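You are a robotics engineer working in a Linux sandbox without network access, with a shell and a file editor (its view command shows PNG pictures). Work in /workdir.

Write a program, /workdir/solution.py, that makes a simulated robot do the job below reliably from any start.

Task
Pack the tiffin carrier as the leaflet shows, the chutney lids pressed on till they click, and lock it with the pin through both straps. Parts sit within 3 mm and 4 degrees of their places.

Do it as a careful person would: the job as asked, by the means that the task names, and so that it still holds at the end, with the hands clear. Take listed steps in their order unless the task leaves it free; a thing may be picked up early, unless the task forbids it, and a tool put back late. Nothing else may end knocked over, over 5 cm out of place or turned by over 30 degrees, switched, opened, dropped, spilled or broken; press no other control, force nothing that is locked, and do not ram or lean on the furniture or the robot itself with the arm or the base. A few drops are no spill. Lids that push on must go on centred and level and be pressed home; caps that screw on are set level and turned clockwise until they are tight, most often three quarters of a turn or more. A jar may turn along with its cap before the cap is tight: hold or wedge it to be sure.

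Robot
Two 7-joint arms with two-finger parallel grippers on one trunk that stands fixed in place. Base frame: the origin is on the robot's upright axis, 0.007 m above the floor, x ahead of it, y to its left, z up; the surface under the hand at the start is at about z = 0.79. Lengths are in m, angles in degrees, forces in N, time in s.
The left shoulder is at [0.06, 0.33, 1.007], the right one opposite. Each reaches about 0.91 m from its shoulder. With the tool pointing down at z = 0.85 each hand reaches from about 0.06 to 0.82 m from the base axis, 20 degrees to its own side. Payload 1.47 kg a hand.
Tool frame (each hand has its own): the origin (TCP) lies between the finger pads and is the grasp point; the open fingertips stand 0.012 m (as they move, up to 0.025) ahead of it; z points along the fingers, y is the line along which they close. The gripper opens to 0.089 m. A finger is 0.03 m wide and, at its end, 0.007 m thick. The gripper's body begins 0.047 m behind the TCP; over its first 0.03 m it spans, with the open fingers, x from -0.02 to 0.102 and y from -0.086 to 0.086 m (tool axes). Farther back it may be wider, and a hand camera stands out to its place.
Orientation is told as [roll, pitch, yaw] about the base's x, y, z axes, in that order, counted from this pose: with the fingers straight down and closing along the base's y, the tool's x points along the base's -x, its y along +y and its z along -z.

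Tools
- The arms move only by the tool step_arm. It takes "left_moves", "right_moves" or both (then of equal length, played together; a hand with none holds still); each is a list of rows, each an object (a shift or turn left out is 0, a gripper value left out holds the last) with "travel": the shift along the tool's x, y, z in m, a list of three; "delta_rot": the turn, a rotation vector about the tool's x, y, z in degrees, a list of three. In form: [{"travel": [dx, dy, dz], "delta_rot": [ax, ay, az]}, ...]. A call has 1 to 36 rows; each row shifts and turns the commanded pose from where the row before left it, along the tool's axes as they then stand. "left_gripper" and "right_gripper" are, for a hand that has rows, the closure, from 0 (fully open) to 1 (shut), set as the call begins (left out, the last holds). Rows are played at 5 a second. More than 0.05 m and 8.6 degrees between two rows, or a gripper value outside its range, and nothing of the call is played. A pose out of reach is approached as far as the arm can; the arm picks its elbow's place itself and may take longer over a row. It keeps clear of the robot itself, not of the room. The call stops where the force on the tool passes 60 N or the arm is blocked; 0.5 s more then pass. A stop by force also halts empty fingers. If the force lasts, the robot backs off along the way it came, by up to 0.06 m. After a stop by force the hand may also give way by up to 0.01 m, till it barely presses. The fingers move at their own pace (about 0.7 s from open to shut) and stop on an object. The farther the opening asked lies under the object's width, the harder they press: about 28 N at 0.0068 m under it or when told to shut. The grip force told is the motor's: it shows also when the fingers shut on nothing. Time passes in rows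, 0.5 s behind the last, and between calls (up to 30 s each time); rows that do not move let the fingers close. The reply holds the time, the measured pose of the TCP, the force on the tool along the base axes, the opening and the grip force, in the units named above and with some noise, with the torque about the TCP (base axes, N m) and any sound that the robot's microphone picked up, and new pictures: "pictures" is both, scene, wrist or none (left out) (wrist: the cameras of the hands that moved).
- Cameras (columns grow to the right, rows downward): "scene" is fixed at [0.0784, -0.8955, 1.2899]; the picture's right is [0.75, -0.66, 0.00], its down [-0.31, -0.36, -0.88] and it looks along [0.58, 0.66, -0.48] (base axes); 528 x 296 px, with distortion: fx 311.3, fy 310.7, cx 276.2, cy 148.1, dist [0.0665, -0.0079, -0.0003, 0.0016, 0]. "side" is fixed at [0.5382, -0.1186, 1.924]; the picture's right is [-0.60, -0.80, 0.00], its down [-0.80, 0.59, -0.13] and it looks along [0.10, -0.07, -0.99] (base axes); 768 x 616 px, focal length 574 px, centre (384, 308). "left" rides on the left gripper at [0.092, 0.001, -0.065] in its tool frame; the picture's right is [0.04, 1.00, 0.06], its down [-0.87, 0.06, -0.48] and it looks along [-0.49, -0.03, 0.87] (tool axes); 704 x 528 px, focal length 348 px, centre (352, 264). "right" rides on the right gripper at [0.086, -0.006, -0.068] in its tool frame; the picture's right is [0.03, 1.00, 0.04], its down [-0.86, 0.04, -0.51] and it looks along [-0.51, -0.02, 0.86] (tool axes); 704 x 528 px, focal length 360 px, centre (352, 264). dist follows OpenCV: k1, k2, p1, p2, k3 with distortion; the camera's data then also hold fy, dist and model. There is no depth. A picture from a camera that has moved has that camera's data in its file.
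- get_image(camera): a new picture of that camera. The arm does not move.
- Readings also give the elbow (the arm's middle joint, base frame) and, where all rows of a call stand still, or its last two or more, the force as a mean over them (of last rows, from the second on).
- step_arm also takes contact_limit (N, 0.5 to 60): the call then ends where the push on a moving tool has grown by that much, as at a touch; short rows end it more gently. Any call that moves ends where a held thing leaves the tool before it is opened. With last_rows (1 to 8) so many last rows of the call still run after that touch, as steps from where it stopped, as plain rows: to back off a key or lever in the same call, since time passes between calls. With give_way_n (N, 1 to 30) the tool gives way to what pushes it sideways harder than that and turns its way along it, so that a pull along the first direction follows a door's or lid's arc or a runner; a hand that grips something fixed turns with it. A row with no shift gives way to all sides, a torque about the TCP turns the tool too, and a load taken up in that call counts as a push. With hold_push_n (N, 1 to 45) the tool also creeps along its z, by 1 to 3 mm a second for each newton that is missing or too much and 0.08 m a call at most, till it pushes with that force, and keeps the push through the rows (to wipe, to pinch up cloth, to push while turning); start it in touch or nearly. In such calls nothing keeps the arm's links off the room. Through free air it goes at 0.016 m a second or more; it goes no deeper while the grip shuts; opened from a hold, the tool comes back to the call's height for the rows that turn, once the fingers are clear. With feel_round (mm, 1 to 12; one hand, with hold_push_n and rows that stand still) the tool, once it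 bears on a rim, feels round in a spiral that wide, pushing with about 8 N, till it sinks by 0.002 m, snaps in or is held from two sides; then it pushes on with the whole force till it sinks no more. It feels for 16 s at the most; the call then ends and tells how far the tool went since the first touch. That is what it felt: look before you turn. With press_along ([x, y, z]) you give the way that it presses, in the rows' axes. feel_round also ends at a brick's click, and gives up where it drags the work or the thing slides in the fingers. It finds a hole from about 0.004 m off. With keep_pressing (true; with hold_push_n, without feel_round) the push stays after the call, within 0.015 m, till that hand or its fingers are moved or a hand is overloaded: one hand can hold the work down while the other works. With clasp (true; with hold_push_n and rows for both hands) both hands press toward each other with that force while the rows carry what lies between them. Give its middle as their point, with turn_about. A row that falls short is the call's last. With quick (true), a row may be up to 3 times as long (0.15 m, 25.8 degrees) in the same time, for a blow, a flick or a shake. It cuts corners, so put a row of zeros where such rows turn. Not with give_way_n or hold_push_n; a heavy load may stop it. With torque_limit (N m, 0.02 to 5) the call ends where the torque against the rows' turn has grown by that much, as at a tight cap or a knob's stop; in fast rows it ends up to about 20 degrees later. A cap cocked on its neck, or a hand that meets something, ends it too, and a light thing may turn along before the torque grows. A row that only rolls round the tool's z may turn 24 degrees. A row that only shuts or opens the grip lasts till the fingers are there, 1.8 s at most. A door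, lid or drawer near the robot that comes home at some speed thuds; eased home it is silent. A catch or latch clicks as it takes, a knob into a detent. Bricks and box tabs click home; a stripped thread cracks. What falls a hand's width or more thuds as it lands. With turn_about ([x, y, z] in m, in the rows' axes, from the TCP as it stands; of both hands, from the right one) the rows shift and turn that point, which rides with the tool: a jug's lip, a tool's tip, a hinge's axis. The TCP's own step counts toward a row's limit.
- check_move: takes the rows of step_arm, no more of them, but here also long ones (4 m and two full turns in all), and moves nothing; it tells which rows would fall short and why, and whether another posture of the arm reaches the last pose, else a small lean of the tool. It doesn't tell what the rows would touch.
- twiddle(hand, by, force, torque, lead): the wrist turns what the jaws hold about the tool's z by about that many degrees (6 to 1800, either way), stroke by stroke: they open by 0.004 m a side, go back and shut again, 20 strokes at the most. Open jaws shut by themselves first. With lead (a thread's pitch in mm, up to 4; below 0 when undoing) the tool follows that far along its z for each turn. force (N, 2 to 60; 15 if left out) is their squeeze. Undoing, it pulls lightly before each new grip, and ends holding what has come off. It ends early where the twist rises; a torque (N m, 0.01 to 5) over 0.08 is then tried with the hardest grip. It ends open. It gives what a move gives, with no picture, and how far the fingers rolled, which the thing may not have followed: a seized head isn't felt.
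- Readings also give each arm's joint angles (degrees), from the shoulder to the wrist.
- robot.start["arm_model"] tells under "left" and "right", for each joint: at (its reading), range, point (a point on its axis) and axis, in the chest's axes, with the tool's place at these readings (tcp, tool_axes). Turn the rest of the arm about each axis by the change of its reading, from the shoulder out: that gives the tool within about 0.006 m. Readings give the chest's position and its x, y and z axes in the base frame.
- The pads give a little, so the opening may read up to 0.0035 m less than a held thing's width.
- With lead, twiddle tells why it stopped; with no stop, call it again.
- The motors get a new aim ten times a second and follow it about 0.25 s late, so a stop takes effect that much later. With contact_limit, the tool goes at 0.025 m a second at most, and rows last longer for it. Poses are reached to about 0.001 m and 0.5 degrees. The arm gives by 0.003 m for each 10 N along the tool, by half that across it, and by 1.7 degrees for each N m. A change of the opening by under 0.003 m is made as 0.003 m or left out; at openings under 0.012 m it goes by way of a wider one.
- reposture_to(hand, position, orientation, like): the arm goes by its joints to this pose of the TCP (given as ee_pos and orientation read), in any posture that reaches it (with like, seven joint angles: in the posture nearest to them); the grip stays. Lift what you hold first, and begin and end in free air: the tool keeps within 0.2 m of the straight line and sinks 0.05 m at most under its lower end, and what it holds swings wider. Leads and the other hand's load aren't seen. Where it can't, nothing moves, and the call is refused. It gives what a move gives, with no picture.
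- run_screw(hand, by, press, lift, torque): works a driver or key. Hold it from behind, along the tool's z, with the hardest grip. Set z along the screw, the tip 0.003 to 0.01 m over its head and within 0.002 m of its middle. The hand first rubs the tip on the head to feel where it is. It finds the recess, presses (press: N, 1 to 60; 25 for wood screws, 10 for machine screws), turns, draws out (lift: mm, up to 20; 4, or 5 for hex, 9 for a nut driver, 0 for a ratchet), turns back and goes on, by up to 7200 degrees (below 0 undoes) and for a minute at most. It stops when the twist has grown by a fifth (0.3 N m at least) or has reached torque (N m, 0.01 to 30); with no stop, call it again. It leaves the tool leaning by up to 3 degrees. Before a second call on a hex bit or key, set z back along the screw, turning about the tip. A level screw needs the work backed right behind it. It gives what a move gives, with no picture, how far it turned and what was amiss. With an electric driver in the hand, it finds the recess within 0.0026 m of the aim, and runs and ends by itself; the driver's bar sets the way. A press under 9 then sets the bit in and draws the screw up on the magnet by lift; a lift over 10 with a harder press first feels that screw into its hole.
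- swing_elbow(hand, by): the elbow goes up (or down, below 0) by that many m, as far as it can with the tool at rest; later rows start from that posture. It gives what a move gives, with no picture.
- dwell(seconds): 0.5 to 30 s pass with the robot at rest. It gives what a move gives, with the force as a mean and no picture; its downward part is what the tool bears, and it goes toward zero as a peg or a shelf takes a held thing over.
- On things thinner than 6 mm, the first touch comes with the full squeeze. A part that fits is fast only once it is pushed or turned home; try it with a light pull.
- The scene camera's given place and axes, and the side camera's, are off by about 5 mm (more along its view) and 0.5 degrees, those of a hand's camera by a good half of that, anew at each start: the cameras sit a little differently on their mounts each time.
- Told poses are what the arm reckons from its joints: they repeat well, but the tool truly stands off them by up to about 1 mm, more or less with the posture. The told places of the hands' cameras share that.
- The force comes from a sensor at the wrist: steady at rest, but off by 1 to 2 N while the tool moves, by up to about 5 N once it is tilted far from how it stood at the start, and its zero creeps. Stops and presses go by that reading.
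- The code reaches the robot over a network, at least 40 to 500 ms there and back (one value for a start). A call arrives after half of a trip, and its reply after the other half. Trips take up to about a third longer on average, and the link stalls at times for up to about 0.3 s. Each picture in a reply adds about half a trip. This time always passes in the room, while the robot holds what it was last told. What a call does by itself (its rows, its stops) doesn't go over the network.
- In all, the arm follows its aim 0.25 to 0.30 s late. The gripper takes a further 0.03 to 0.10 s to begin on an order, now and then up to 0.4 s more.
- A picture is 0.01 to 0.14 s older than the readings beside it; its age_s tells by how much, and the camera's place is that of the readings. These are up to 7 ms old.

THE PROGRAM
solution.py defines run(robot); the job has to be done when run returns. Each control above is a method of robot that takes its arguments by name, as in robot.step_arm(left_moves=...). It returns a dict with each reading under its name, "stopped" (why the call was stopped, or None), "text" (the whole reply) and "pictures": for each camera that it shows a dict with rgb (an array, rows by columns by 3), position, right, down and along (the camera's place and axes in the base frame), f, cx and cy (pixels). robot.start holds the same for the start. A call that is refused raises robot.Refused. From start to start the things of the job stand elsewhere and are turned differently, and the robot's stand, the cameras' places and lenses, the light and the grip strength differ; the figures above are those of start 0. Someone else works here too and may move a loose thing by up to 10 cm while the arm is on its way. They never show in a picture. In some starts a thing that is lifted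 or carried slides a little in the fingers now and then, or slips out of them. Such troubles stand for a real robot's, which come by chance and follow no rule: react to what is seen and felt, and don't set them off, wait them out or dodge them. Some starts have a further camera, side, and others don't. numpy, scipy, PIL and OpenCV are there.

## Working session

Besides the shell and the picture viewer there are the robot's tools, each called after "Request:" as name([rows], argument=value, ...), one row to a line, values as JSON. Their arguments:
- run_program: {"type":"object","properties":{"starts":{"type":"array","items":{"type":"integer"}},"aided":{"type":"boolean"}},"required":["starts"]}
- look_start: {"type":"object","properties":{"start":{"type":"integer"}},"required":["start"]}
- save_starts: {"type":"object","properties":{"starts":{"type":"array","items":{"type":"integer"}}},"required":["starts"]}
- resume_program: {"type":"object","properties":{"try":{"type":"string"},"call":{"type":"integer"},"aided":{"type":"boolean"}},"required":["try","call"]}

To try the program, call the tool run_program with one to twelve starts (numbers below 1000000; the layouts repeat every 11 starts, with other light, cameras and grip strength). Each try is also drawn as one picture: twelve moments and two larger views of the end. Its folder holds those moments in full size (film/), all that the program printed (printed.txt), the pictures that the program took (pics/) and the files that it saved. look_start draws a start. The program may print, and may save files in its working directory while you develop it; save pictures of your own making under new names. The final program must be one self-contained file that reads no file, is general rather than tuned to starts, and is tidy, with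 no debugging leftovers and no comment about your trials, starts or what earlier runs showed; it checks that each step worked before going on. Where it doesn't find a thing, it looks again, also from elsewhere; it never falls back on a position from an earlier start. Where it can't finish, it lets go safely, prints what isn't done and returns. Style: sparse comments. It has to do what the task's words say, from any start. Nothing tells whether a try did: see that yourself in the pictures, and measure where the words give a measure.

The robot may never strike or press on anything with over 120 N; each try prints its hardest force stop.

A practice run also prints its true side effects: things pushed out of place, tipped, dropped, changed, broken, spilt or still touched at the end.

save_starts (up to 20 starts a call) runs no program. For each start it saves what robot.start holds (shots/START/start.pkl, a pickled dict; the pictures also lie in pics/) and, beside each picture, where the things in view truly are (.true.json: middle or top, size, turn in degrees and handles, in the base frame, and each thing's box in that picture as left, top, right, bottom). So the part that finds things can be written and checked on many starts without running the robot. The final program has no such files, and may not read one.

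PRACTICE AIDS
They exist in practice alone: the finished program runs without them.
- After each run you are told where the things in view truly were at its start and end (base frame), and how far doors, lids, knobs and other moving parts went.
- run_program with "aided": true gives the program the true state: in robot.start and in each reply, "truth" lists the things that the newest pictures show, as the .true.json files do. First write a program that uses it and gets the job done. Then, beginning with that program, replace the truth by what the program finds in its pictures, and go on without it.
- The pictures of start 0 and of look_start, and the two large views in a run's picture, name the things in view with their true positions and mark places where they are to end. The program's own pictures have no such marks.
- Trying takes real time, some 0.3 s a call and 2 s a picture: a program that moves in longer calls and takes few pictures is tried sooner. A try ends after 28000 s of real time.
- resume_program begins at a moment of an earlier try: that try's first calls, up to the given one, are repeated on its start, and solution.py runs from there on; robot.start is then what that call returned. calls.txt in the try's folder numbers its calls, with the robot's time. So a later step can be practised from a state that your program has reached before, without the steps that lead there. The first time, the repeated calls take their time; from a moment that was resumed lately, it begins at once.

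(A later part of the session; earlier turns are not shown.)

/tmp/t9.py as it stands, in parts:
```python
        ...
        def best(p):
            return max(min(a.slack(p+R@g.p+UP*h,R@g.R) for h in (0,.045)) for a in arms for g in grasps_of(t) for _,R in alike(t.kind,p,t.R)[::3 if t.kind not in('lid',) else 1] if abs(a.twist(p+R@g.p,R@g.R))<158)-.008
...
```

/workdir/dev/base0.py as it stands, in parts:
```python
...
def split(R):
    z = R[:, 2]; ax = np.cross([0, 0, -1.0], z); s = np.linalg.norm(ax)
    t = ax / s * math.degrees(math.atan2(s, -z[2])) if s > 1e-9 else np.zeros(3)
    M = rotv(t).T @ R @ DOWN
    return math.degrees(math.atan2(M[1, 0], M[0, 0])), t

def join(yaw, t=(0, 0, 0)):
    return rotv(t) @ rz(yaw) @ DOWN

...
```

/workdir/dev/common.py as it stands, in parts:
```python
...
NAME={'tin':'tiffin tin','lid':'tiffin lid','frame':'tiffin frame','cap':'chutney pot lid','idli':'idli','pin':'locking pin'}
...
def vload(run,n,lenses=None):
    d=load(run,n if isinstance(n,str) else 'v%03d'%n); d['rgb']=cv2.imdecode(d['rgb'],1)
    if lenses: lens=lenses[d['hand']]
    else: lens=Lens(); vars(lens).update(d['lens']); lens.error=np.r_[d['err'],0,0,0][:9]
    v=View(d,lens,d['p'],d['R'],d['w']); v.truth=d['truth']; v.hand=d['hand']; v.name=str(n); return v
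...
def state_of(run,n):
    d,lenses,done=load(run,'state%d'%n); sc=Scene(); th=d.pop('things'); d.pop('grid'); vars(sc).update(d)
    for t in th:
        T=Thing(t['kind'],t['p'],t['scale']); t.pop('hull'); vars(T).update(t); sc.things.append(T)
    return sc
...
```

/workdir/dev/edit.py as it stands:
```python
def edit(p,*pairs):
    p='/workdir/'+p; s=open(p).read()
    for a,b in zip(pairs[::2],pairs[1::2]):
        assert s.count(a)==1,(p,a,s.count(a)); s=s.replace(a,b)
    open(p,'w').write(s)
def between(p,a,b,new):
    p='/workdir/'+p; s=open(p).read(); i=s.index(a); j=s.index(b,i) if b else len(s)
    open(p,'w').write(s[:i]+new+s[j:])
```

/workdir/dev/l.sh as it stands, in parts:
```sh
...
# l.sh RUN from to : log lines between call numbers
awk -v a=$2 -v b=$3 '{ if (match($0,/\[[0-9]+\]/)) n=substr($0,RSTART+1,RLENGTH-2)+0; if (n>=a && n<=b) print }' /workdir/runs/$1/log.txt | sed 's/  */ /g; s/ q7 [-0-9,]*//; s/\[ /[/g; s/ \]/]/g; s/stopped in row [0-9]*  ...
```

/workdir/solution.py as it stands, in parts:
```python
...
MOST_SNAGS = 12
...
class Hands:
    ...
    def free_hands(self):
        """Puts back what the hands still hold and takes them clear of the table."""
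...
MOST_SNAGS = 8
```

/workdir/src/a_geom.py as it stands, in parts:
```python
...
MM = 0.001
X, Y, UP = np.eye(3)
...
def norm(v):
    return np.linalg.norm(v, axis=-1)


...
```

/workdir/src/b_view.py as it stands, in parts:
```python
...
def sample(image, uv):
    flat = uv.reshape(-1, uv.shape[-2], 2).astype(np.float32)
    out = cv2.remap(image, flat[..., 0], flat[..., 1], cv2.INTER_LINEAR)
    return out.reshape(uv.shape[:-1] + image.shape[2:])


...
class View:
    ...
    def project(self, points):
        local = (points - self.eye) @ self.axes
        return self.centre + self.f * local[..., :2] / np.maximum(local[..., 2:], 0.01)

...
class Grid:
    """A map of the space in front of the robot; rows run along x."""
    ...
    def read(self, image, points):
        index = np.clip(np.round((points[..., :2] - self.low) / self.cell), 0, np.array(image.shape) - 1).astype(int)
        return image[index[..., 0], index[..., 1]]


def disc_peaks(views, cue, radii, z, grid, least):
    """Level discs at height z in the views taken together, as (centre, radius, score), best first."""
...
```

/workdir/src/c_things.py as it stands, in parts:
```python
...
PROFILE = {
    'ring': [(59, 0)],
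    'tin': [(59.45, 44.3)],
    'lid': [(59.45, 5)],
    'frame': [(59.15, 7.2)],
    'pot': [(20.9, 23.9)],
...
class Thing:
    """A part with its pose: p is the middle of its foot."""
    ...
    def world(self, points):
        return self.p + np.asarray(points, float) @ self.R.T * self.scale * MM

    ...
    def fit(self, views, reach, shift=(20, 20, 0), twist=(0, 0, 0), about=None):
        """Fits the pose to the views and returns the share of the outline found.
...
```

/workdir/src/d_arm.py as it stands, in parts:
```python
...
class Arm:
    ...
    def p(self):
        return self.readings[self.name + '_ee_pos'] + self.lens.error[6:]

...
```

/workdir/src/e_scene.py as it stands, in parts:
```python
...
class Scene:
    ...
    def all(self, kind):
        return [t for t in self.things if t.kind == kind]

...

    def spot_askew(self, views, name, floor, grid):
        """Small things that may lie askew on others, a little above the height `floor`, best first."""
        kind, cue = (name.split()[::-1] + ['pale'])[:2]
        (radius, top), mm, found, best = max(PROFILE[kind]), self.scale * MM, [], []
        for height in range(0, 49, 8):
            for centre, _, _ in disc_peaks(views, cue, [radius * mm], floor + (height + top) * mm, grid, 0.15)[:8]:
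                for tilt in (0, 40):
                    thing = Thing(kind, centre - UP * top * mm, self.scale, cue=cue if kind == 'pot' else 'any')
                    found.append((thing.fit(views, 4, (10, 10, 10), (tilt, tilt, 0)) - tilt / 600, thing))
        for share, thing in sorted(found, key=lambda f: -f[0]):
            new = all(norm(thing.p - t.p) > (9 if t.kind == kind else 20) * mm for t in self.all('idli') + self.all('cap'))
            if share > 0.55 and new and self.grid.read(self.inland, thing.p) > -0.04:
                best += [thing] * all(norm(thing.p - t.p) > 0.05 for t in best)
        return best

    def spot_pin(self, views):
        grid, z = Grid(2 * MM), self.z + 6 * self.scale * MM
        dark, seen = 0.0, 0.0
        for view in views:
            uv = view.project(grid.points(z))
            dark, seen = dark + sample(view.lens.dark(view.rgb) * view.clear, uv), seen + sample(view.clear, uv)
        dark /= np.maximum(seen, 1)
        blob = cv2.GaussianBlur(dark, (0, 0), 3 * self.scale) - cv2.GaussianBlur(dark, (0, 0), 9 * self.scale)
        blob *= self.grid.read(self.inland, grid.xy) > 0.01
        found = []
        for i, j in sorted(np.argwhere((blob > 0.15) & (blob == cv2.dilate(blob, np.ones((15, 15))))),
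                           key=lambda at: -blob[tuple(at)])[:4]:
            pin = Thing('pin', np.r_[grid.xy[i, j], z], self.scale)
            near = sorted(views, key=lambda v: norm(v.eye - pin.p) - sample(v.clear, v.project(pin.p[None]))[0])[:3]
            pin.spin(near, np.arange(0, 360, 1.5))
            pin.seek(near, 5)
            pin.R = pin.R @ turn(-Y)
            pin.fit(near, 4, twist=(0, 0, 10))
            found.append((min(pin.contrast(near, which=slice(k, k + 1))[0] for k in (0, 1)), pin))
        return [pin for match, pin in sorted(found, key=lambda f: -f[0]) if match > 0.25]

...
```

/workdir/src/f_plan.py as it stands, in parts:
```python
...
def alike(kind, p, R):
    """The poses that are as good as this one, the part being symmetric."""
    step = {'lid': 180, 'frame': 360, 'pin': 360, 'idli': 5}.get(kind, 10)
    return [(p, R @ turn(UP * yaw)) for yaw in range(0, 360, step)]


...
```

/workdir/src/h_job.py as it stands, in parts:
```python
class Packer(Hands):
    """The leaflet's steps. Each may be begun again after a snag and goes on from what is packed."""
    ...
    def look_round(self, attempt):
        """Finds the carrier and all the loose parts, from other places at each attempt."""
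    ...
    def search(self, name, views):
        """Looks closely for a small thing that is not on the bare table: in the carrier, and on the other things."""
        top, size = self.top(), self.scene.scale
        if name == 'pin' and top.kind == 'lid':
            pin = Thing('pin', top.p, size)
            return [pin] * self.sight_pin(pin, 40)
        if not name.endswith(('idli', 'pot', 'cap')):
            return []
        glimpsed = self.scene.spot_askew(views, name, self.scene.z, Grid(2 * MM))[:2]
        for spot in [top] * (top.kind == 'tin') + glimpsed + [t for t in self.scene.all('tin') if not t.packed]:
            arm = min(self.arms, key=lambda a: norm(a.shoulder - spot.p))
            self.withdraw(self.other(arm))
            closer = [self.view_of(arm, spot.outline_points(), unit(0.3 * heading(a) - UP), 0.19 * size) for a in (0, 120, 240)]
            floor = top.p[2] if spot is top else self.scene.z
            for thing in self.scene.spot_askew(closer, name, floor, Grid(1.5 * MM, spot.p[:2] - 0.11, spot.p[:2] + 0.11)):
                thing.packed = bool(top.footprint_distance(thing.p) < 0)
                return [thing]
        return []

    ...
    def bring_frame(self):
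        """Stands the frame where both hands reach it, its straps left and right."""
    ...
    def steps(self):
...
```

View /workdir/v/a.png

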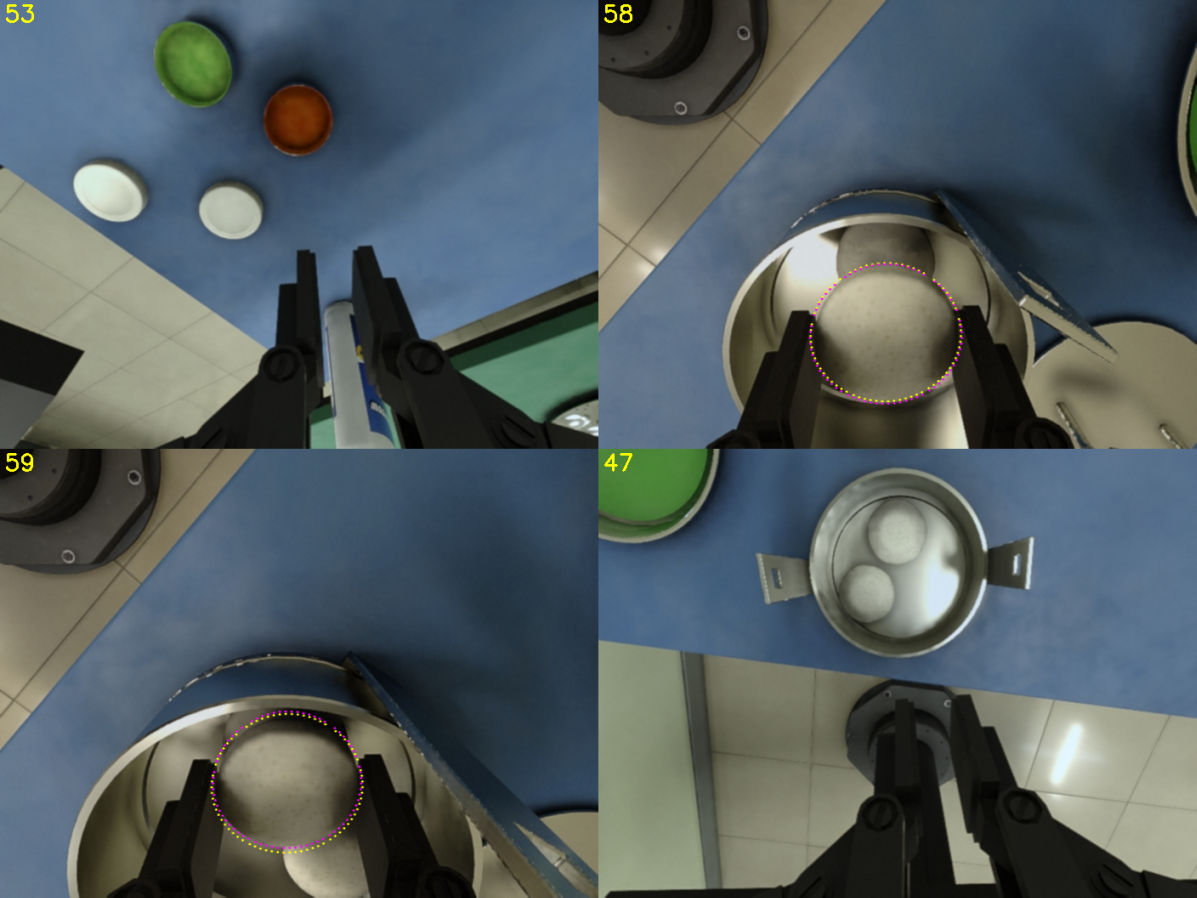

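```bash
cd /workdir && cat src/b_view.py | sed -n 1,183p; cat dev/common.py | head -60
```

```text
def warmth(rgb):
    return np.log((rgb[..., 0] + 8) / (rgb[..., 2] + 8))


def redness(rgb):
    return np.clip(np.log((rgb[..., 0] + 8) / (rgb[..., 1] + 8)) * 2.5 - 0.6, 0, 1)


def greenness(rgb):
    over_blue = np.log((rgb[..., 1] + 8) / (rgb[..., 2] + 8))
    over_red = np.log((rgb[..., 1] + 8) / (rgb[..., 0] + 8))
    return np.clip(np.minimum(over_blue * 3 - 0.7, over_red * 8 + 1), 0, 1)


def sample(image, uv):
    flat = uv.reshape(-1, uv.shape[-2], 2).astype(np.float32)
    out = cv2.remap(image, flat[..., 0], flat[..., 1], cv2.INTER_LINEAR)
    return out.reshape(uv.shape[:-1] + image.shape[2:])


class Lens:
    """What is learnt about one hand camera: how the table looks in it and how far its told pose is off."""

    def __init__(self):
        # The shift and turn on its bracket, then the shift of the whole hand.
        self.error = np.zeros(9)
        self.table, self.light = -0.4, 105.0

    def learn_table(self, views):
        pixels = np.concatenate([v.rgb[::6, ::6].reshape(-1, 3) for v in views])
        bluish = (pixels[:, 2] > pixels[:, 0] + 6) & (pixels[:, 2] > 55) & (pixels[:, 0] < 150)
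        if bluish.any():
            self.table, self.light = float(np.median(warmth(pixels[bluish]))), float(np.median(pixels[bluish, 2]))

    def solid(self, rgb):
        """1 where a colour is not the table's, its shadow's or its mirror image's."""
        return np.clip((warmth(rgb) - self.table - 0.14) / 0.22, 0, 1)

    def dark(self, rgb):
        return np.clip((0.68 - np.maximum(rgb[..., 1], rgb[..., 2]) / self.light) / 0.25, 0, 1)


class View:
    def __init__(self, picture, lens, p, R, width):
        rgb = picture['rgb']
        self.f = picture['f']
        self.centre = np.array([picture['cx'], picture['cy']]) - 0.5
        if 'dist' in picture:
            K = np.array([[self.f, 0, self.centre[0]], [0, self.f, self.centre[1]], [0, 0, 1]])
            told = K + np.diag([0, picture['fy'] - self.f, 0])
            rgb = cv2.undistort(rgb, told, np.array(picture['dist'], float), None, K)
        self.rgb = cv2.GaussianBlur(rgb.astype(np.float32), (0, 0), 0.7)
        self.told_eye = np.array(picture['position'], float)
        self.told_axes = np.array([picture['right'], picture['down'], picture['along']], float).T
        self.lens, self.told_p, self.R, self.width = lens, p - lens.error[6:], R, width
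        self.refresh()

    def refresh(self):
        shift, spin, offset = self.lens.error.reshape(3, 3)
        self.p, self.eye = self.told_p + offset, self.told_eye + self.told_axes @ shift + offset
        self.axes = self.told_axes @ turn(np.degrees(spin))
        self.clear = np.zeros(self.rgb.shape[:2], np.float32)
        self.clear[2:-2, 2:-2] = 1
        for box in finger_boxes(self.width):
            self.paint(self.clear, corners(box) @ self.R.T + self.p, 0, 6 if self.lens.error.any() else 22)

    def project(self, points):
        local = (points - self.eye) @ self.axes
        return self.centre + self.f * local[..., :2] / np.maximum(local[..., 2:], 0.01)

    def ray(self, uv):
        uv = (np.asarray(uv, float) - self.centre) / self.f
        return np.concatenate([uv, np.ones_like(uv[..., :1])], -1) @ self.axes.T

    def lift(self, point, z):
        """Where the sight line through a point passes the height z."""
        return self.eye + (point - self.eye) * (z - self.eye[2]) / (point[..., 2:] - self.eye[2])

    def paint(self, image, points, value, grow=0):
        hull = cv2.convexHull(np.clip(self.project(points), -9000, 9000).round().astype(np.int32))
        cv2.fillConvexPoly(image, hull, value)
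        if grow:
            cv2.polylines(image, [hull], True, value, 2 * grow)

    def hide(self, thing):
        self.paint(self.clear, thing.outline_points(), 0, 4)

    def cue(self, name):
        """The colour mix that falls across such an edge, and the test for its inner side."""
        return {
            'solid': ((1, 0, -math.exp(self.lens.table - 0.1)), self.lens.solid),
            'red': ((1, -1.1, 0), redness),
            'green': ((0, 1, -1.1), greenness),
            'dark': ((0, -0.3, -0.7), lambda rgb: -1.7 * np.log(rgb[..., 2] + 6)),
            'pale': ((1, 0, 0), lambda rgb: np.clip(1.5 * rgb[..., 0] / self.lens.light - 1, 0, 1.5)),
            'on leaf': ((0, -0.25, 1), lambda rgb: (1 - greenness(rgb)) * (1 - self.lens.dark(rgb))),
        }[name]

    def differ(self, inner, outer, cue):
        a, b = sample(self.rgb, inner), sample(self.rgb, outer)
        if cue in ('any', 'bright'):
            return np.clip((norm(a - b) - 4) / 25, 0, 1)
        inside = self.cue(cue)[1]
        return np.clip(inside(a) - inside(b), -1, 1)

    def edges(self, uv, normal, reach, cue):
        """Along each normal, the offset of the best edge within reach and how good it is."""
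        t = np.arange(-math.ceil(reach) - 4, math.ceil(reach) + 4.1, 0.5)
        rgb = sample(self.rgb, uv[:, None] + t[:, None] * normal[:, None])
        fall = -ndimage.gaussian_filter1d(rgb, 1.6, axis=1, order=1) * 2
        if cue in ('any', 'bright', 'dim'):
            strength, quality, clear = {'any': norm(fall) / 1.7, 'bright': fall.mean(-1), 'dim': -fall.mean(-1)}[cue], 1.0, 6
        else:
            mix, inside = self.cue(cue)
            strength, level, clear = fall @ np.array(mix), inside(rgb), 1.5
            quality = np.clip(np.maximum(np.roll(level, 3, 1), np.roll(level, 6, 1)) - np.roll(level, -7, 1), 0, 1)
        before, after = np.roll(strength, 1, 1), np.roll(strength, -1, 1)
        peak = (strength > before) & (strength >= after) & (strength > 0.6) & (abs(t) <= reach)
        score = peak * quality * strength / (abs(strength) + clear)
        at = np.arange(len(uv)), np.argmax(score * np.exp(-0.6 * (t / reach) ** 2), 1)
        bend = np.minimum(before[at] - 2 * strength[at] + after[at], -1e-6)
        return t[at[1]] + np.clip(0.25 * (before[at] - after[at]) / bend, -0.5, 0.5), score[at]


class Grid:
    """A map of the space in front of the robot; rows run along x."""

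    def __init__(self, cell, low=(0.2, -0.95), high=(1.2, 0.95)):
        self.cell, self.low = cell, np.array(low)
        self.xy = np.stack(np.meshgrid(*(np.arange(a, b, cell) for a, b in zip(low, high)), indexing='ij'), -1)

    def points(self, z):
        return np.concatenate([self.xy, np.full(self.xy.shape[:2] + (1,), z)], -1)

    def read(self, image, points):
        index = np.clip(np.round((points[..., :2] - self.low) / self.cell), 0, np.array(image.shape) - 1).astype(int)
        return image[index[..., 0], index[..., 1]]


def disc_peaks(views, cue, radii, z, grid, least):
    """Level discs at height z in the views taken together, as (centre, radius, score), best first."""
    maps = np.zeros((3,) + grid.xy.shape[:2], np.float32)
    for view in views:
        uv = view.project(grid.points(z))
        level = cv2.GaussianBlur(sample(view.cue(cue)[1](view.rgb), uv), (0, 0), 0.9)
        seen = cv2.erode((sample(view.clear, uv) > 0.99).astype(np.float32), np.ones((3, 3)))
        maps += np.array([*np.gradient(level), np.ones_like(seen)]) * seen
    scores = []
    for r in np.array(radii) / grid.cell:
        dx, dy = np.mgrid[-int(r + 3):int(r + 4), -int(r + 3):int(r + 4)]
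        ring = np.clip(1.3 - abs(np.hypot(dx, dy) - r), 0, 1)
        gx, gy, seen = (cv2.filter2D(m, -1, ring * k / ring.sum()) for m, k in zip(maps, (dx / r, dy / r, 1)))
        scores.append(-(gx + gy) / np.maximum(seen, 0.7) / 0.29)
    best, which = np.max(scores, 0), np.argmax(scores, 0)
    peaks = np.argwhere((best > least) & (best == cv2.dilate(best, np.ones((15, 15)))))
    return sorted(((np.r_[grid.xy[i, j], z], radii[which[i, j]], best[i, j]) for i, j in peaks), key=lambda d: -d[2])


def rings_in(views, radii, z):
    """Level rings that several views agree on, as (centre, radius, support), best first."""
    found = [disc_peaks([v], 'solid', radii, z, Grid(2.5 * MM), 0.5) for v in views]
    guesses = []
    for a, b in itertools.combinations(range(len(views)), 2):
        for (ca, _, _), (cb, _, _) in itertools.product(found[a], found[b]):
            drift = views[a].lift(ca, z + 1) - views[b].lift(cb, z + 1) - (ca - cb)
            rise = -(ca - cb) @ drift / max(drift @ drift, 1e-9)
            if norm(drift) < 0.2 or abs(rise) > 0.25 or norm(ca - cb + rise * drift) > 0.02:
                continue
            centre = (views[a].lift(ca, z + rise) + views[b].lift(cb, z + rise)) / 2
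            same = [((k, i), r * (1 - rise / (v.eye[2] - z)), score) for k, v in enumerate(views)
                    for i, (c, r, score) in enumerate(found[k]) if norm(v.lift(c, z + rise) - centre) < 0.012]
            radius = np.median([r for _, r, _ in same])
            same = [m for m in same if abs(m[1] - radius) < 1.5 * MM + 0.03 * radius]
            if len(same) > 1:
                guesses.append((sum(m[2] for m in same), centre, radius, {m[0] for m in same}))
    rings, used = [], set()
    for support, centre, radius, members in sorted(guesses, key=lambda g: -g[0]):
        if not members & used and all(norm(centre - c) > 0.02 for c, _, _ in rings):
            used |= members
            rings.append((centre, radius, support))
    return rings
import glob,pickle,sys,time
for _f in sorted(glob.glob('/workdir/src/[a-y]_*.py')): exec(compile(open(_f).read(),_f,'exec'))
np.set_printoptions(precision=4,suppress=True,linewidth=200)
def load(run,n): return pickle.load(open(f'/workdir/runs/{run}/{n}.pkl','rb'))
def views_of(run,pat,lenses):
    out=[]
    for f in sorted(glob.glob(f'/workdir/runs/{run}/{pat}.pkl')):
        d=pickle.load(open(f,'rb')); v=View(d,lenses[d['hand']],d['p'],d['R'],d['w']); v.name=f.split('/')[-1][:-4]; v.truth=d['truth']; v.hand=d['hand']; out.append(v)
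    return out
def setup(run):
    lenses={'left':Lens(),'right':Lens()}
    S=views_of(run,'s_*',lenses)
    for l in lenses.values(): l.learn_table([v for v in S if v.lens is l])
    return lenses,S
def montage(ims,k=3,scale=.7,name='a'):
    ims=list(ims)
    while len(ims)%k: ims.append(ims[0]*0)
    M=np.vstack([np.hstack(ims[i:i+k]) for i in range(0,len(ims),k)])
    cv2.imwrite(f'/workdir/v/{name}.png',cv2.resize(M,None,fx=scale,fy=scale,interpolation=cv2.INTER_AREA))
def bgr(v): return np.clip(v.rgb[...,::-1],0,255).astype(np.uint8).copy()
NAME={'tin':'tiffin tin','lid':'tiffin lid','frame':'tiffin frame','cap':'chutney pot lid','idli':'idli','pin':'locking pin'}
def calibrated(k):
    run=f'007_start{k}'; lenses,S=setup(run); T=load(run,'truth'); C=views_of(run,'c_*',lenses)
    fr=T['tiffin frame'][0]; z0=fr['foot_top_z'][0]; s=fr['size'][0]/.128
    tr=[(n,t) for n in ('tin','lid','frame') for t in T[NAME[n]]]
    rings=[Thing('ring',np.r_[t['centre'][:2],z0+s*MM*PROFILE[n][0][1]],s) for n,t in tr]
    calibrate(S+C,rings)
    s=np.mean([r.scale*59/PROFILE[n][0][0] for r,(n,t) in zip(rings,tr)])
    z0=np.mean([r.p[2]-s*MM*PROFILE[n][0][1] for r,(n,t) in zip(rings,tr)])
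    return lenses,S,C,views_of(run,'h_*',lenses),T,z0,s
def draw(im,v,th,col=(0,255,255),zoom=1,org=(0,0)):
    for (P,_,_),cue in th.outlines(v):
        for u in v.project(th.world(P)): cv2.circle(im,tuple((((u-org+.5)*zoom-.5)*16).astype(int)),12,col,-1,cv2.LINE_AA,4)
    return im
def zoomed(v,ths,half=None,size=480):
    uv=np.concatenate([v.project(th.world(P)) for th in ths for (P,_,_),_ in th.outlines(v)]); uv=np.clip(uv,0,[703,527])
    c=((uv.min(0)+uv.max(0))/2).round(); half=half or int((uv.max(0)-uv.min(0)).max()*.55+8)
    im=cv2.resize(cv2.getRectSubPix(bgr(v),(2*half,2*half),(c[0]-.5,c[1]-.5)),(size,size),interpolation=cv2.INTER_CUBIC)
    for th in ths: draw(im,v,th,(255,0,255),size/2/half,c-half)
    return im
def vload(run,n,lenses=None):
    d=load(run,n if isinstance(n,str) else 'v%03d'%n); d['rgb']=cv2.imdecode(d['rgb'],1)
    if lenses: lens=lenses[d['hand']]
    else: lens=Lens(); vars(lens).update(d['lens']); lens.error=np.r_[d['err'],0,0,0][:9]
    v=View(d,lens,d['p'],d['R'],d['w']); v.truth=d['truth']; v.hand=d['hand']; v.name=str(n); return v
def survey_views(k):
    lenses={'left':Lens(),'right':Lens()}
    S=[vload(f'008_start{k}',i,lenses) for i in range(8)]
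    for l in lenses.values(): l.learn_table([v for v in S if v.lens is l])
    return lenses,S,load(f'007_start{k%11}','truth')
def state_of(run,n):
    d,lenses,done=load(run,'state%d'%n); sc=Scene(); th=d.pop('things'); d.pop('grid'); vars(sc).update(d)
    for t in th:
        T=Thing(t['kind'],t['p'],t['scale']); t.pop('hull'); vars(T).update(t); sc.things.append(T)
    return sc
def first_sweep(run):
    lenses={'left':Lens(),'right':Lens()}
    for i in (14,15,16,17,18,19,20,21,22,23,24,25,26,27,28,29,30,35,40,45,50,55):
        try: d=load(run,'v%03d'%i)
        except FileNotFoundError: break
```

```bash
cd /workdir && cat > dev/t_search.py <<'E'
exec(open('/workdir/dev/common.py').read())
import re
def cases():
    for f in sorted(glob.glob('/workdir/runs/0[2-9][0-9]_start*/log.txt')):
        run=f.split('/')[-2]
        if run<'024': continue
        L=open(f).read().split('\n')
        for i,l in enumerate(L):
            if l.startswith('> search ') and l.split()[3]!='pin':
                j=next(k for k in range(i+1,len(L)) if not L[k].startswith('  '))
                vs=[int(m.group(1)) for x in L[i:j] for m in [re.search(r'look v(\d+)',x)] if m]
                st=next(int(x.split()[1]) for x in L[j:] if x.startswith('STATE'))
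                name=' '.join(l.split('(')[0].split()[3:])
                for a in range(0,len(vs),3): yield run,name,st,vs[a:a+3],a==0,L[j]
if __name__=='__main__':
  for run,name,st,vs,first,res in cases():
    sc=state_of(run,st)
    if '()' not in res: sc.things.pop()
    V=[vload(run,n) for n in vs]
    top=max([t for t in sc.things if t.packed and t.kind in('tin','frame')],key=lambda t:t.p[2])
    T=[u for u in V[0].truth or [] if u['name'] in (NAME.get(name),)]
    c=top.p if first else np.array([.59,-.43,0]); floor=top.p[2] if first else sc.z
    grid=Grid(1.5*MM,c[:2]-.11,c[:2]+.11)
    kind=name; (radius,tp),mm=max(PROFILE[kind]),sc.scale*MM; found=[]
    for height in range(0,49,8):
        for centre,_,sco in disc_peaks(V,'pale',[radius*mm],floor+(height+tp)*mm,grid,0.0)[:8]:
            for tilt in (0,40):
                th=Thing(kind,centre-UP*tp*mm,sc.scale,cue='any'); sh=th.fit(V,4,(10,10,10),(tilt,tilt,0))-tilt/600
                d=min([norm(th.world(UP*tp)-u['centre']) for u in T]+[9]); found.append((sh,sco,d*1e3,th))
    print(run,name,vs,'->',[t.p.round(3) for t in sc.spot_askew(V,name,floor,grid)]); seen=[]
    for sh,sco,d,th in sorted(found,key=lambda f:-f[0]):
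        if all(norm(th.p-q)>.015 for q in seen) and len(seen)<5: seen.append(th.p); print('   %.2f peak %.2f (max %.2f) d %.0f'%(sh,sco,max(f[1] for f in found if norm(f[3].p-th.p)<.005),d),th.p.round(3),np.median([sample(v.rgb,v.project(th.world([UP*tp])))[0] for v in V],0).round())
E
python dev/t_search.py
```

```text
024_start69 cap [11, 12, 13] -> []
   0.53 peak 0.14 (max 0.14) d 334 [0.633 0.001 0.881] [139.  32.   3.]
   0.51 peak 0.13 (max 0.13) d 334 [0.616 0.011 0.863] [155.  38.   5.]
   0.50 peak 0.16 (max 0.16) d 361 [0.592 0.038 0.89 ] [166. 153. 134.]
   0.48 peak 0.18 (max 0.18) d 324 [ 0.611 -0.004  0.882] [153.  44.   7.]
   0.47 peak 0.14 (max 0.14) d 359 [0.593 0.048 0.835] [137. 126. 104.]
024_start69 cap [14, 15, 16] -> []
   0.46 peak 0.15 (max 0.15) d 36 [ 0.476 -0.46   0.806] [255. 235. 200.]
   0.38 peak 0.21 (max 0.21) d 52 [ 0.48  -0.45   0.819] [252. 225. 192.]
   0.32 peak 0.18 (max 0.18) d 68 [ 0.48  -0.442  0.834] [248. 223. 190.]
   0.26 peak 0.13 (max 0.13) d 21 [ 0.478 -0.48   0.791] [245. 219. 187.]
   0.17 peak 0.04 (max 0.04) d 51 [ 0.548 -0.32   0.829] [ 79. 101. 122.]
025_start72 cap [11, 12, 13] -> [array([ 0.617, -0.018,  0.772])]
   0.93 peak 0.46 (max 0.80) d 5 [ 0.617 -0.018  0.772] [254. 244. 235.]
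   0.68 peak 0.36 (max 0.38) d 19 [ 0.621 -0.022  0.749] [254. 239. 230.]
   0.64 peak 0.14 (max 0.14) d 86 [ 0.699 -0.017  0.78 ] [0. 0. 0.]
   0.58 peak 0.14 (max 0.14) d 90 [0.693 0.021 0.762] [0. 0. 0.]
   0.53 peak 0.18 (max 0.18) d 88 [ 0.7   -0.009  0.792] [0. 0. 0.]
027_start72 cap [11, 12, 13] -> [array([ 0.616, -0.025,  0.78 ]), array([ 0.7  , -0.009,  0.793])]
   0.63 peak 0.26 (max 0.26) d 4 [ 0.616 -0.025  0.78 ] [165. 150. 136.]
   0.57 peak 0.19 (max 0.19) d 23 [ 0.619 -0.028  0.756] [160. 143. 128.]
   0.55 peak 0.21 (max 0.21) d 86 [ 0.7   -0.009  0.793] [0. 0. 0.]
   0.52 peak 0.16 (max 0.16) d 42 [0.61  0.013 0.758] [222. 208. 199.]
   0.52 peak 0.30 (max 0.30) d 45 [0.614 0.021 0.787] [235. 224. 222.]
027_start72 cap [25, 26, 27] -> [array([ 0.605, -0.023,  0.772]), array([0.611, 0.027, 0.779])]
   0.93 peak 0.53 (max 1.04) d 5 [ 0.605 -0.023  0.772] [241. 221. 212.]
   0.69 peak 0.41 (max 0.41) d 14 [ 0.606 -0.027  0.754] [244. 224. 213.]
   0.61 peak 0.33 (max 0.33) d 21 [ 0.607 -0.027  0.787] [238. 219. 209.]
   0.59 peak 0.14 (max 0.14) d 105 [0.694 0.023 0.759] [0. 0. 0.]
   0.55 peak 0.29 (max 0.29) d 52 [0.611 0.027 0.779] [214. 204. 199.]
029_start80 cap [98, 99, 100] -> []
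   0.88 peak 0.35 (max 0.60) d 9000 [0.621 0.    0.86 ] [169. 163. 143.]
   0.52 peak 0.27 (max 0.27) d 9000 [ 0.628 -0.     0.845] [172. 166. 146.]
   0.47 peak 0.33 (max 0.33) d 9000 [0.613 0.001 0.89 ] [160. 155. 136.]
   0.44 peak 0.12 (max 0.12) d 9000 [0.588 0.042 0.886] [129. 129. 115.]
   0.42 peak 0.14 (max 0.14) d 9000 [0.584 0.047 0.867] [98. 97. 81.]
029_start80 cap [101, 102, 103] -> []
   0.16 peak 0.01 (max 0.01) d 9000 [ 0.514 -0.331  0.785] [0. 0. 0.]
   0.15 peak 0.00 (max 0.01) d 9000 [ 0.526 -0.324  0.792] [0. 0. 0.]
   0.15 peak 0.01 (max 0.01) d 9000 [ 0.484 -0.325  0.786] [ 79. 100. 115.]
   0.14 peak 0.01 (max 0.01) d 9000 [ 0.498 -0.33   0.784] [ 79.  99. 114.]
   0.04 peak 0.01 (max 0.01) d 9000 [ 0.488 -0.323  0.808] [ 80.  99. 117.]
029_start81 idli [48, 49, 50] -> []
   0.54 peak 0.16 (max 0.16) d 24 [0.586 0.017 0.739] [183. 191. 174.]
   0.49 peak 0.19 (max 0.19) d 41 [0.633 0.025 0.748] [179. 187. 172.]
   0.45 peak 0.10 (max 0.10) d 33 [0.579 0.034 0.75 ] [153. 157. 143.]
   0.43 peak 0.20 (max 0.25) d 24 [ 0.622 -0.012  0.738] [181. 187. 171.]
   0.43 peak 0.12 (max 0.12) d 38 [0.641 0.003 0.753] [114. 120. 110.]
029_start81 idli [51, 52, 53] -> [array([ 0.629, -0.474,  0.719])]
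   0.77 peak 0.21 (max 0.22) d 474 [ 0.629 -0.474  0.719] [166.  80.  17.]
   0.64 peak 0.71 (max 0.71) d 493 [ 0.537 -0.486  0.723] [198. 204. 187.]
   0.59 peak 0.56 (max 0.68) d 423 [ 0.481 -0.397  0.713] [223. 243. 241.]
   0.55 peak 0.72 (max 0.72) d 491 [ 0.527 -0.483  0.71 ] [211. 217. 199.]
   0.49 peak 0.45 (max 0.45) d 422 [ 0.497 -0.401  0.73 ] [223. 242. 241.]
029_start81 idli [72, 73, 74] -> [array([0.583, 0.029, 0.717])]
   0.93 peak 0.19 (max 0.19) d 1 [0.583 0.029 0.717] [187. 194. 178.]
   0.49 peak 0.21 (max 0.21) d 36 [0.59  0.021 0.752] [189. 195. 178.]
   0.48 peak 0.17 (max 0.17) d 23 [0.585 0.018 0.738] [202. 209. 192.]
   0.48 peak 0.17 (max 0.17) d 42 [0.573 0.028 0.758] [178. 185. 170.]
   0.47 peak 0.19 (max 0.19) d 51 [0.623 0.03  0.757] [173. 180. 166.]
```

```bash
cd /workdir && cp -r src /tmp/src_029 && python - <<'E'
exec(open('dev/edit.py').read())
edit('src/b_view.py', """            'pale': ((1, 0, 0), lambda rgb: np.clip(1.5 * rgb[..., 0] / self.lens.light - 1, 0, 1.5)),
""", "",
"""        level = cv2.GaussianBlur(sample(view.cue(cue)[1](view.rgb), uv), (0, 0), 0.9)
        seen = cv2.erode((sample(view.clear, uv) > 0.99).astype(np.float32), np.ones((3, 3)))
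        maps += np.array([*np.gradient(level), np.ones_like(seen)]) * seen
""", """        level = view.rgb.mean(-1) if cue == 'any' else view.cue(cue)[1](view.rgb)
        gx, gy = np.gradient(cv2.GaussianBlur(sample(level, uv), (0, 0), 0.9))
        if cue == 'any':
            # With their angles doubled, rising and falling edges count alike.
            gx, gy = np.array([gy ** 2 - gx ** 2, -2 * gx * gy]) * 0.29 / (gx ** 2 + gy ** 2 + 9)
        seen = cv2.erode((sample(view.clear, uv) > 0.99).astype(np.float32), np.ones((3, 3)))
        maps += np.array([gx, gy, np.ones_like(seen)]) * seen
""",
"""        gx, gy, seen = (cv2.filter2D(m, -1, ring * k / ring.sum()) for m, k in zip(maps, (dx / r, dy / r, 1)))
""", """        out = ((dx + 1j * dy) / r) ** (2 if cue == 'any' else 1)
        gx, gy, seen = (cv2.filter2D(m, -1, ring * k / ring.sum()) for m, k in zip(maps, (out.real, out.imag, 1)))
""")
between('src/e_scene.py', '    def spot_askew', '    def spot_pin', '''    def spot_askew(self, views, name, floor, grid):
        """Small things that may lie askew on others, a little above the height `floor`, best first."""
        kind, cue = (name.split()[::-1] + ['any'])[:2]
        (radius, top), mm, found, best = max(PROFILE[kind]), self.scale * MM, [], []
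        for height in range(0, 49, 8):
            for centre, _, _ in disc_peaks(views, cue, [radius * mm], floor + (height + top) * mm, grid, 0.15)[:12]:
                for tilt in (0, 40):
                    thing = Thing(kind, centre - UP * top * mm, self.scale, cue=cue)
                    found.append((thing.fit(views, 4, (10, 10, 10), (tilt, tilt, 0)) - tilt / 600, thing))
        for share, thing in sorted(found, key=lambda f: -f[0]):
            new = all(norm(thing.p - t.p) > (9 if t.kind == kind else 20) * mm for t in self.all('idli') + self.all('cap'))
            pale = sum(sample(v.rgb, v.project(thing.world([UP * top]))).min() > 0.9 * v.lens.light for v in views) > 1
            if share > 0.58 and new and (pale or kind == 'pot') and self.grid.read(self.inland, thing.p) > -0.04:
                best += [thing] * all(norm(thing.p - t.p) > 0.05 for t in best)
        return best

''')
E
sed -i "s/disc_peaks(V,'pale'/disc_peaks(V,'any'/; s/len(seen)<5/len(seen)<3/; s/np.array(\[.59,-.43,0\])/np.array([.59,-.43,0] if name=='idli' else [.535,-.303,0])/" dev/t_search.py; python dev/t_search.py; python - <<'E'
exec(open('/workdir/dev/common.py').read())
for run,st,vs,name in (('024_start69',38,range(2,10),'cap'),('025_start72',32,range(2,10),'cap'),('029_start81',180,range(39,47),'idli')):
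    sc=state_of(run,st); sc.things.pop(); V=[vload(run,n) for n in vs]; t=time.time()
    print(run,[(t.p.round(3),round(copy.copy(t).fit(V,1.2,(0,0,0)),2)) for t in sc.spot_askew(V,name,sc.z,Grid(2*MM))],time.time()-t)
E
grep -v "^  \[" runs/029_start80/log.txt | grep -v "^    fit\|^    load\|^    down" | cut -c1-150 | sed -n '/> search/,/turn_over/p' | head -16
```

```text
024_start69 cap [11, 12, 13] -> []
   0.71 peak 0.61 (max 0.61) d 322 [0.626 0.    0.843] [163.  48.   6.]
   0.69 peak 0.59 (max 0.59) d 309 [ 0.558 -0.001  0.841] [56. 89. 18.]
   0.64 peak 0.50 (max 0.50) d 330 [0.63  0.001 0.859] [168.  50.   7.]
024_start69 cap [14, 15, 16] -> [array([ 0.535, -0.303,  0.786])]
   0.95 peak 0.87 (max 0.87) d 3 [ 0.535 -0.303  0.786] [225. 203. 170.]
   0.43 peak 0.16 (max 0.18) d 59 [ 0.491 -0.266  0.798] [156. 142. 118.]
   0.41 peak 0.23 (max 0.23) d 73 [ 0.526 -0.252  0.835] [132. 119.  89.]
025_start72 cap [11, 12, 13] -> [array([ 0.617, -0.018,  0.772])]
   0.92 peak 0.78 (max 0.85) d 5 [ 0.617 -0.018  0.772] [254. 244. 235.]
   0.67 peak 0.70 (max 0.70) d 12 [ 0.621 -0.019  0.756] [254. 242. 232.]
   0.64 peak 0.66 (max 0.66) d 60 [0.564 0.    0.746] [ 78. 110.  34.]
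027_start72 cap [11, 12, 13] -> []
   0.68 peak 0.59 (max 0.59) d 5 [ 0.616 -0.027  0.777] [164. 150. 136.]
   0.67 peak 0.62 (max 0.63) d 63 [ 0.565 -0.001  0.749] [69. 98. 30.]
   0.59 peak 0.43 (max 0.43) d 15 [ 0.617 -0.018  0.792] [143. 130. 121.]
027_start72 cap [25, 26, 27] -> [array([ 0.605, -0.023,  0.772])]
   0.93 peak 0.84 (max 0.89) d 5 [ 0.605 -0.023  0.772] [241. 221. 212.]
   0.65 peak 0.66 (max 0.66) d 17 [ 0.61  -0.024  0.751] [245. 225. 213.]
   0.62 peak 0.52 (max 0.56) d 50 [ 0.565 -0.001  0.748] [ 73. 105.  30.]
029_start80 cap [98, 99, 100] -> []
   0.88 peak 0.69 (max 0.78) d 9000 [0.621 0.    0.86 ] [169. 163. 143.]
   0.51 peak 0.54 (max 0.54) d 9000 [0.561 0.004 0.834] [54. 81. 26.]
   0.51 peak 0.55 (max 0.55) d 9000 [0.561 0.001 0.85 ] [55. 79. 26.]
029_start80 cap [101, 102, 103] -> []
   0.40 peak 0.23 (max 0.23) d 9000 [ 0.504 -0.256  0.779] [131. 129. 109.]
   0.39 peak 0.21 (max 0.21) d 9000 [ 0.49  -0.2    0.815] [155. 154. 140.]
   0.38 peak 0.25 (max 0.28) d 9000 [ 0.511 -0.246  0.793] [24. 26. 25.]
029_start81 idli [48, 49, 50] -> [array([0.584, 0.027, 0.717])]
   0.95 peak 0.77 (max 0.78) d 1 [ 0.63  -0.001  0.718] [173. 178. 163.]
   0.93 peak 0.77 (max 0.77) d 2 [0.584 0.027 0.717] [172. 178. 163.]
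   0.53 peak 0.28 (max 0.28) d 40 [0.633 0.026 0.747] [180. 188. 173.]
029_start81 idli [51, 52, 53] -> []
   0.78 peak 0.68 (max 0.73) d 474 [ 0.629 -0.474  0.719] [166.  80.  16.]
   0.75 peak 0.66 (max 0.73) d 404 [ 0.613 -0.407  0.725] [ 96. 143.  58.]
   0.74 peak 0.72 (max 0.72) d 406 [ 0.613 -0.406  0.707] [104. 149.  63.]
029_start81 idli [72, 73, 74] -> [array([0.583, 0.029, 0.717])]
   0.94 peak 0.76 (max 0.78) d 1 [ 0.63  -0.001  0.718] [191. 197. 180.]
   0.94 peak 0.76 (max 0.76) d 1 [0.583 0.029 0.717] [187. 194. 178.]
   0.49 peak 0.53 (max 0.53) d 19 [0.585 0.024 0.736] [192. 198. 182.]
024_start69 [(array([ 0.535, -0.303,  0.788]), 0.85), (array([ 1.132, -0.375,  0.822]), 0.69), (array([ 0.471, -0.462,  0.798]), 0.68), (array([ 1.128, -0.262,  0.835]), 0.64), (array([ 1.029, -0.075,  0.83 ]), 0.62)] 4.254075765609741
025_start72 [(array([ 0.5  , -0.482,  0.707]), 0.73), (array([ 1.188, -0.078,  0.748]), 0.7), (array([ 1.191, -0.195,  0.712]), 0.73)] 4.791692495346069
029_start81 [(array([0.585, 0.027, 0.718]), 0.75)] 4.720456123352051
> search [349] cap (  )
< search (cap)
> bring_frame [361]
STATE 361 7
===== the lid of the green pot
> cap_pot [361] green pot
> set_aside [361] cap [ 0.59   -0.0001  0.7809]
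> pick [361] cap (right tilt14 ([ 0.4977 -0.0624  0.7841] ))
< pick right
> put_down [368] right ([ 0.65   -0.25    0.7809] )
< lower 0.0015
> pack [376] green pot [  0.  -26.5  48.2]
> in_place [376] pot  1.9000
< in_place True
> set_cap [378] pot
> fetch [378] (cap)  0.0750
```

```bash
cd /workdir && python - <<'E'
exec(open('dev/edit.py').read())
between('src/e_scene.py', """            new = all(norm(thing.p - t.p)""", '    def spot_pin', '''            colours = np.concatenate([sample(v.rgb, v.project(thing.world([UP * top]))) for v in views])
            pale = np.sum(colours.min(1) > 0.6 * colours.max(1)) > 1
            if share > 0.58 and (pale or kind == 'pot') and all(norm(thing.p - t.p) > 30 * mm for t in best):
                best.append(thing)
        return [thing for thing in best if self.grid.read(self.inland, thing.p) > -0.04
                and all(norm(thing.p - t.p) > (9 if t.kind == kind else 20) * mm for t in self.all('idli') + self.all('cap'))]

''')
edit('src/h_job.py', "Grid(2 * MM))[:2]", "Grid(2 * MM, high=(0.92, 0.95)))[:3]")
E
python dev/t_search.py | grep -v "^  "; python - <<'E'
exec(open('/workdir/dev/common.py').read())
for run,st,vs,name in (('024_start69',38,range(2,10),'cap'),('025_start72',32,range(2,10),'cap'),('029_start81',180,range(39,47),'idli'),('029_start80',361,range(89,97),'cap')):
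    sc=state_of(run,st); sc.things.pop(); V=[vload(run,n) for n in vs]; t=time.time()
    print(run,[(t.p.round(3),round(copy.copy(t).fit(V,1.2,(0,0,0)),2)) for t in sc.spot_askew(V,name,sc.z,Grid(2*MM,high=(.92,.95)))],time.time()-t)
V=[vload(run,n) for n in (101,102,103)]; c=np.array([.4977,-.0624]); print([t.p for t in sc.spot_askew(V,name,sc.z,Grid(1.5*MM,c-.11,c+.11))])
E
grep -B7 "SNAG fetch the cap slipped" runs/029_start80/log.txt | cut -c1-170 | sed 's/q7 [-0-9,]*//' | grep -v "fit cap"; python dev/f.py 029_start80 92 101
```

```text
024_start69 cap [11, 12, 13] -> []
024_start69 cap [14, 15, 16] -> [array([ 0.535, -0.303,  0.786])]
025_start72 cap [11, 12, 13] -> [array([ 0.617, -0.018,  0.772]), array([ 0.625, -0.017,  0.743])]
027_start72 cap [11, 12, 13] -> [array([ 0.616, -0.027,  0.777])]
027_start72 cap [25, 26, 27] -> [array([ 0.605, -0.023,  0.772])]
029_start80 cap [98, 99, 100] -> []
029_start80 cap [101, 102, 103] -> []
029_start81 idli [48, 49, 50] -> [array([0.584, 0.027, 0.717])]
029_start81 idli [51, 52, 53] -> []
029_start81 idli [72, 73, 74] -> [array([0.583, 0.029, 0.717])]
024_start69 [(array([ 0.535, -0.303,  0.788]), 0.85), (array([ 0.359, -0.475,  0.836]), 0.66)] 3.774672746658325
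025_start72 [] 3.965514659881592
029_start81 [(array([0.585, 0.027, 0.718]), 0.75)] 4.105674743652344
029_start80 [(array([ 0.497, -0.063,  0.785]), 0.89), (array([0.622, 0.005, 0.848]), 0.59)] 3.5093884468078613
[array([ 0.4977, -0.0624,  0.7841])]
  [318] look v088 right
  [319] t851 r n1 [ 0.4627 -0.4749  0.8037] err [ 0.1 -0.2 -0.2] 0.0 F [-0.2 -0.9  1.1] M [ 0.13 -0.03  0.  ] w 72.0/0.0  3  
  [320] t853 r n0 [ 0.4628 -0.4749  0.8039]  F [-0.4 -0.9  1.2] M [ 0.1  -0.04 -0.01] w 58.8/28.0    
  [321] t854 r n1 [ 0.4624 -0.4748  0.8158] err [-0.3 -0.  -0. ] 0.0 F [-0.3 -0.9  0.6] M [ 0.12 -0.04 -0.01] w 58.8/28.2    
< pick right
  [323] t861 r n33 [ 0.548  -0.1477  0.9605] err [ -33.7 -137.6 -125.8] 0.4 F [-0.5 -1.   0.7] M [ 0.14 -0.07  0.  ] w 0.0/22.0   RAISED thud
< SNAG fetch the cap slipped in the fingers
--
  [381] t997 r n6 [ 0.6478 -0.2506  0.8272] err [-0.3 -0.1  0.5] 0.3 F [-0.2 -0.7  0.1] M [ 0.12 -0.08  0.01] w 72.0/0.0    
  [382] look v109 right
  [383] t1000 r n1 [ 0.6476 -0.2503  0.8039] err [-0.5  0.2  0. ] 0.2 F [-0.1 -0.6  0.4] M [ 0.08 -0.03  0.01] w 72.0/0.0  3  
  [384] t1002 r n0 [ 0.648  -0.2504  0.8044]  F [-0.2 -0.7  1.7] M [0.09 0.01 0.02] w 60.0/28.0    
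  [386] t1005 r n1 [ 0.6477 -0.2506  0.8157] err [-0.2 -0.2 -0.3] 0.1 F [-0.3 -0.8  0.4] M [ 0.11 -0.05  0.02] w 60.0/27.8   RAISED 
< SNAG pick the cap slipped in the fingers
< SNAG fetch the cap slipped in the fingers
```

View /workdir/v/a.png

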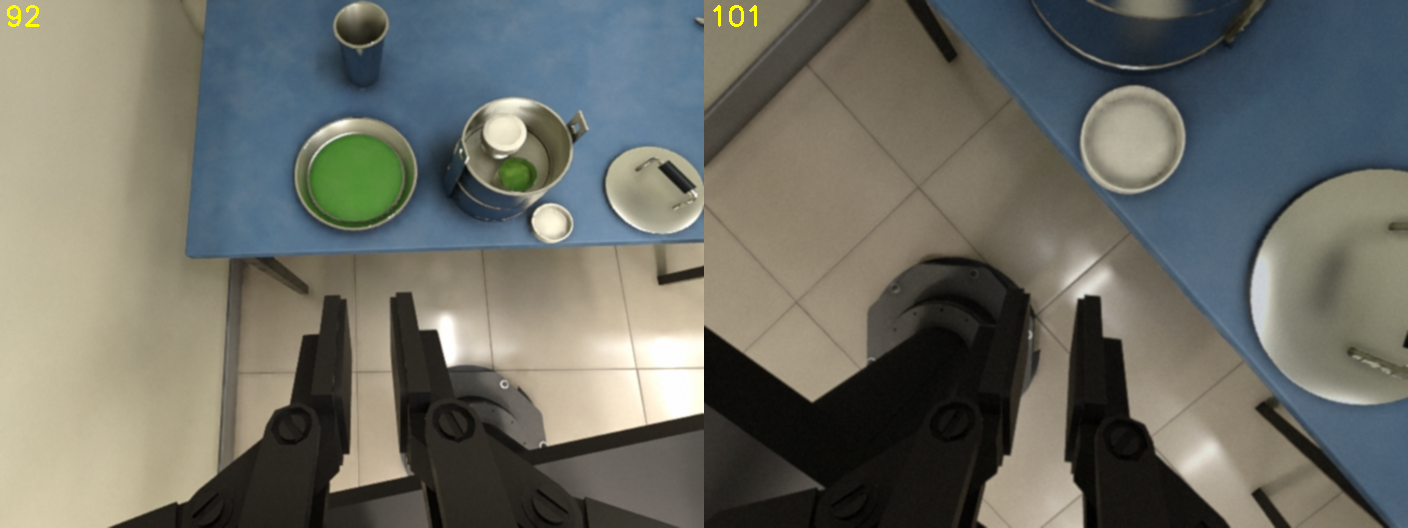

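```bash
cd /workdir && python - <<'E'
exec(open('dev/edit.py').read())
between('src/h_job.py', 'def run(robot):', None, '''def run(robot):
    job = Packer(robot)
    to_do = collections.deque(job.steps())
    # A fit that has nothing to go on raises ValueError.
    trouble = Snag, robot.Refused, ValueError
    for attempt in range(MOST_SNAGS):
        try:
            job.free_hands()
            job.look_round(attempt)
            job.bring_frame()
            while to_do:
                to_do[0][1]()
                to_do.popleft()
            break
        except trouble as snag:
            print('Snag:', snag)
    try:
        job.free_hands()
    except trouble as snag:
        print('The hands could not be taken clear:', snag)
    print('Not done: ' + ', '.join(name for name, _ in to_do) if to_do else 'The carrier is packed and locked.')
''')
E
cat src/[a-h]_*.py > solution.py; python -m py_compile solution.py; python -m pyflakes solution.py; grep -n "open(\|truth\|pickle\|LOG\|print(" solution.py; awk 'length>135' solution.py | wc -l; md5sum solution.py; cp solution.py dev/final_030.py
```

```text
1807:            print('Snag:', snag)
1811:        print('The hands could not be taken clear:', snag)
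1812:    print('Not done: ' + ', '.join(name for name, _ in to_do) if to_do else 'The carrier is packed and locked.')
0
28744050c6e8efffeee68d6cd1b049a6  solution.py
python3.13: No module named pyflakes
```

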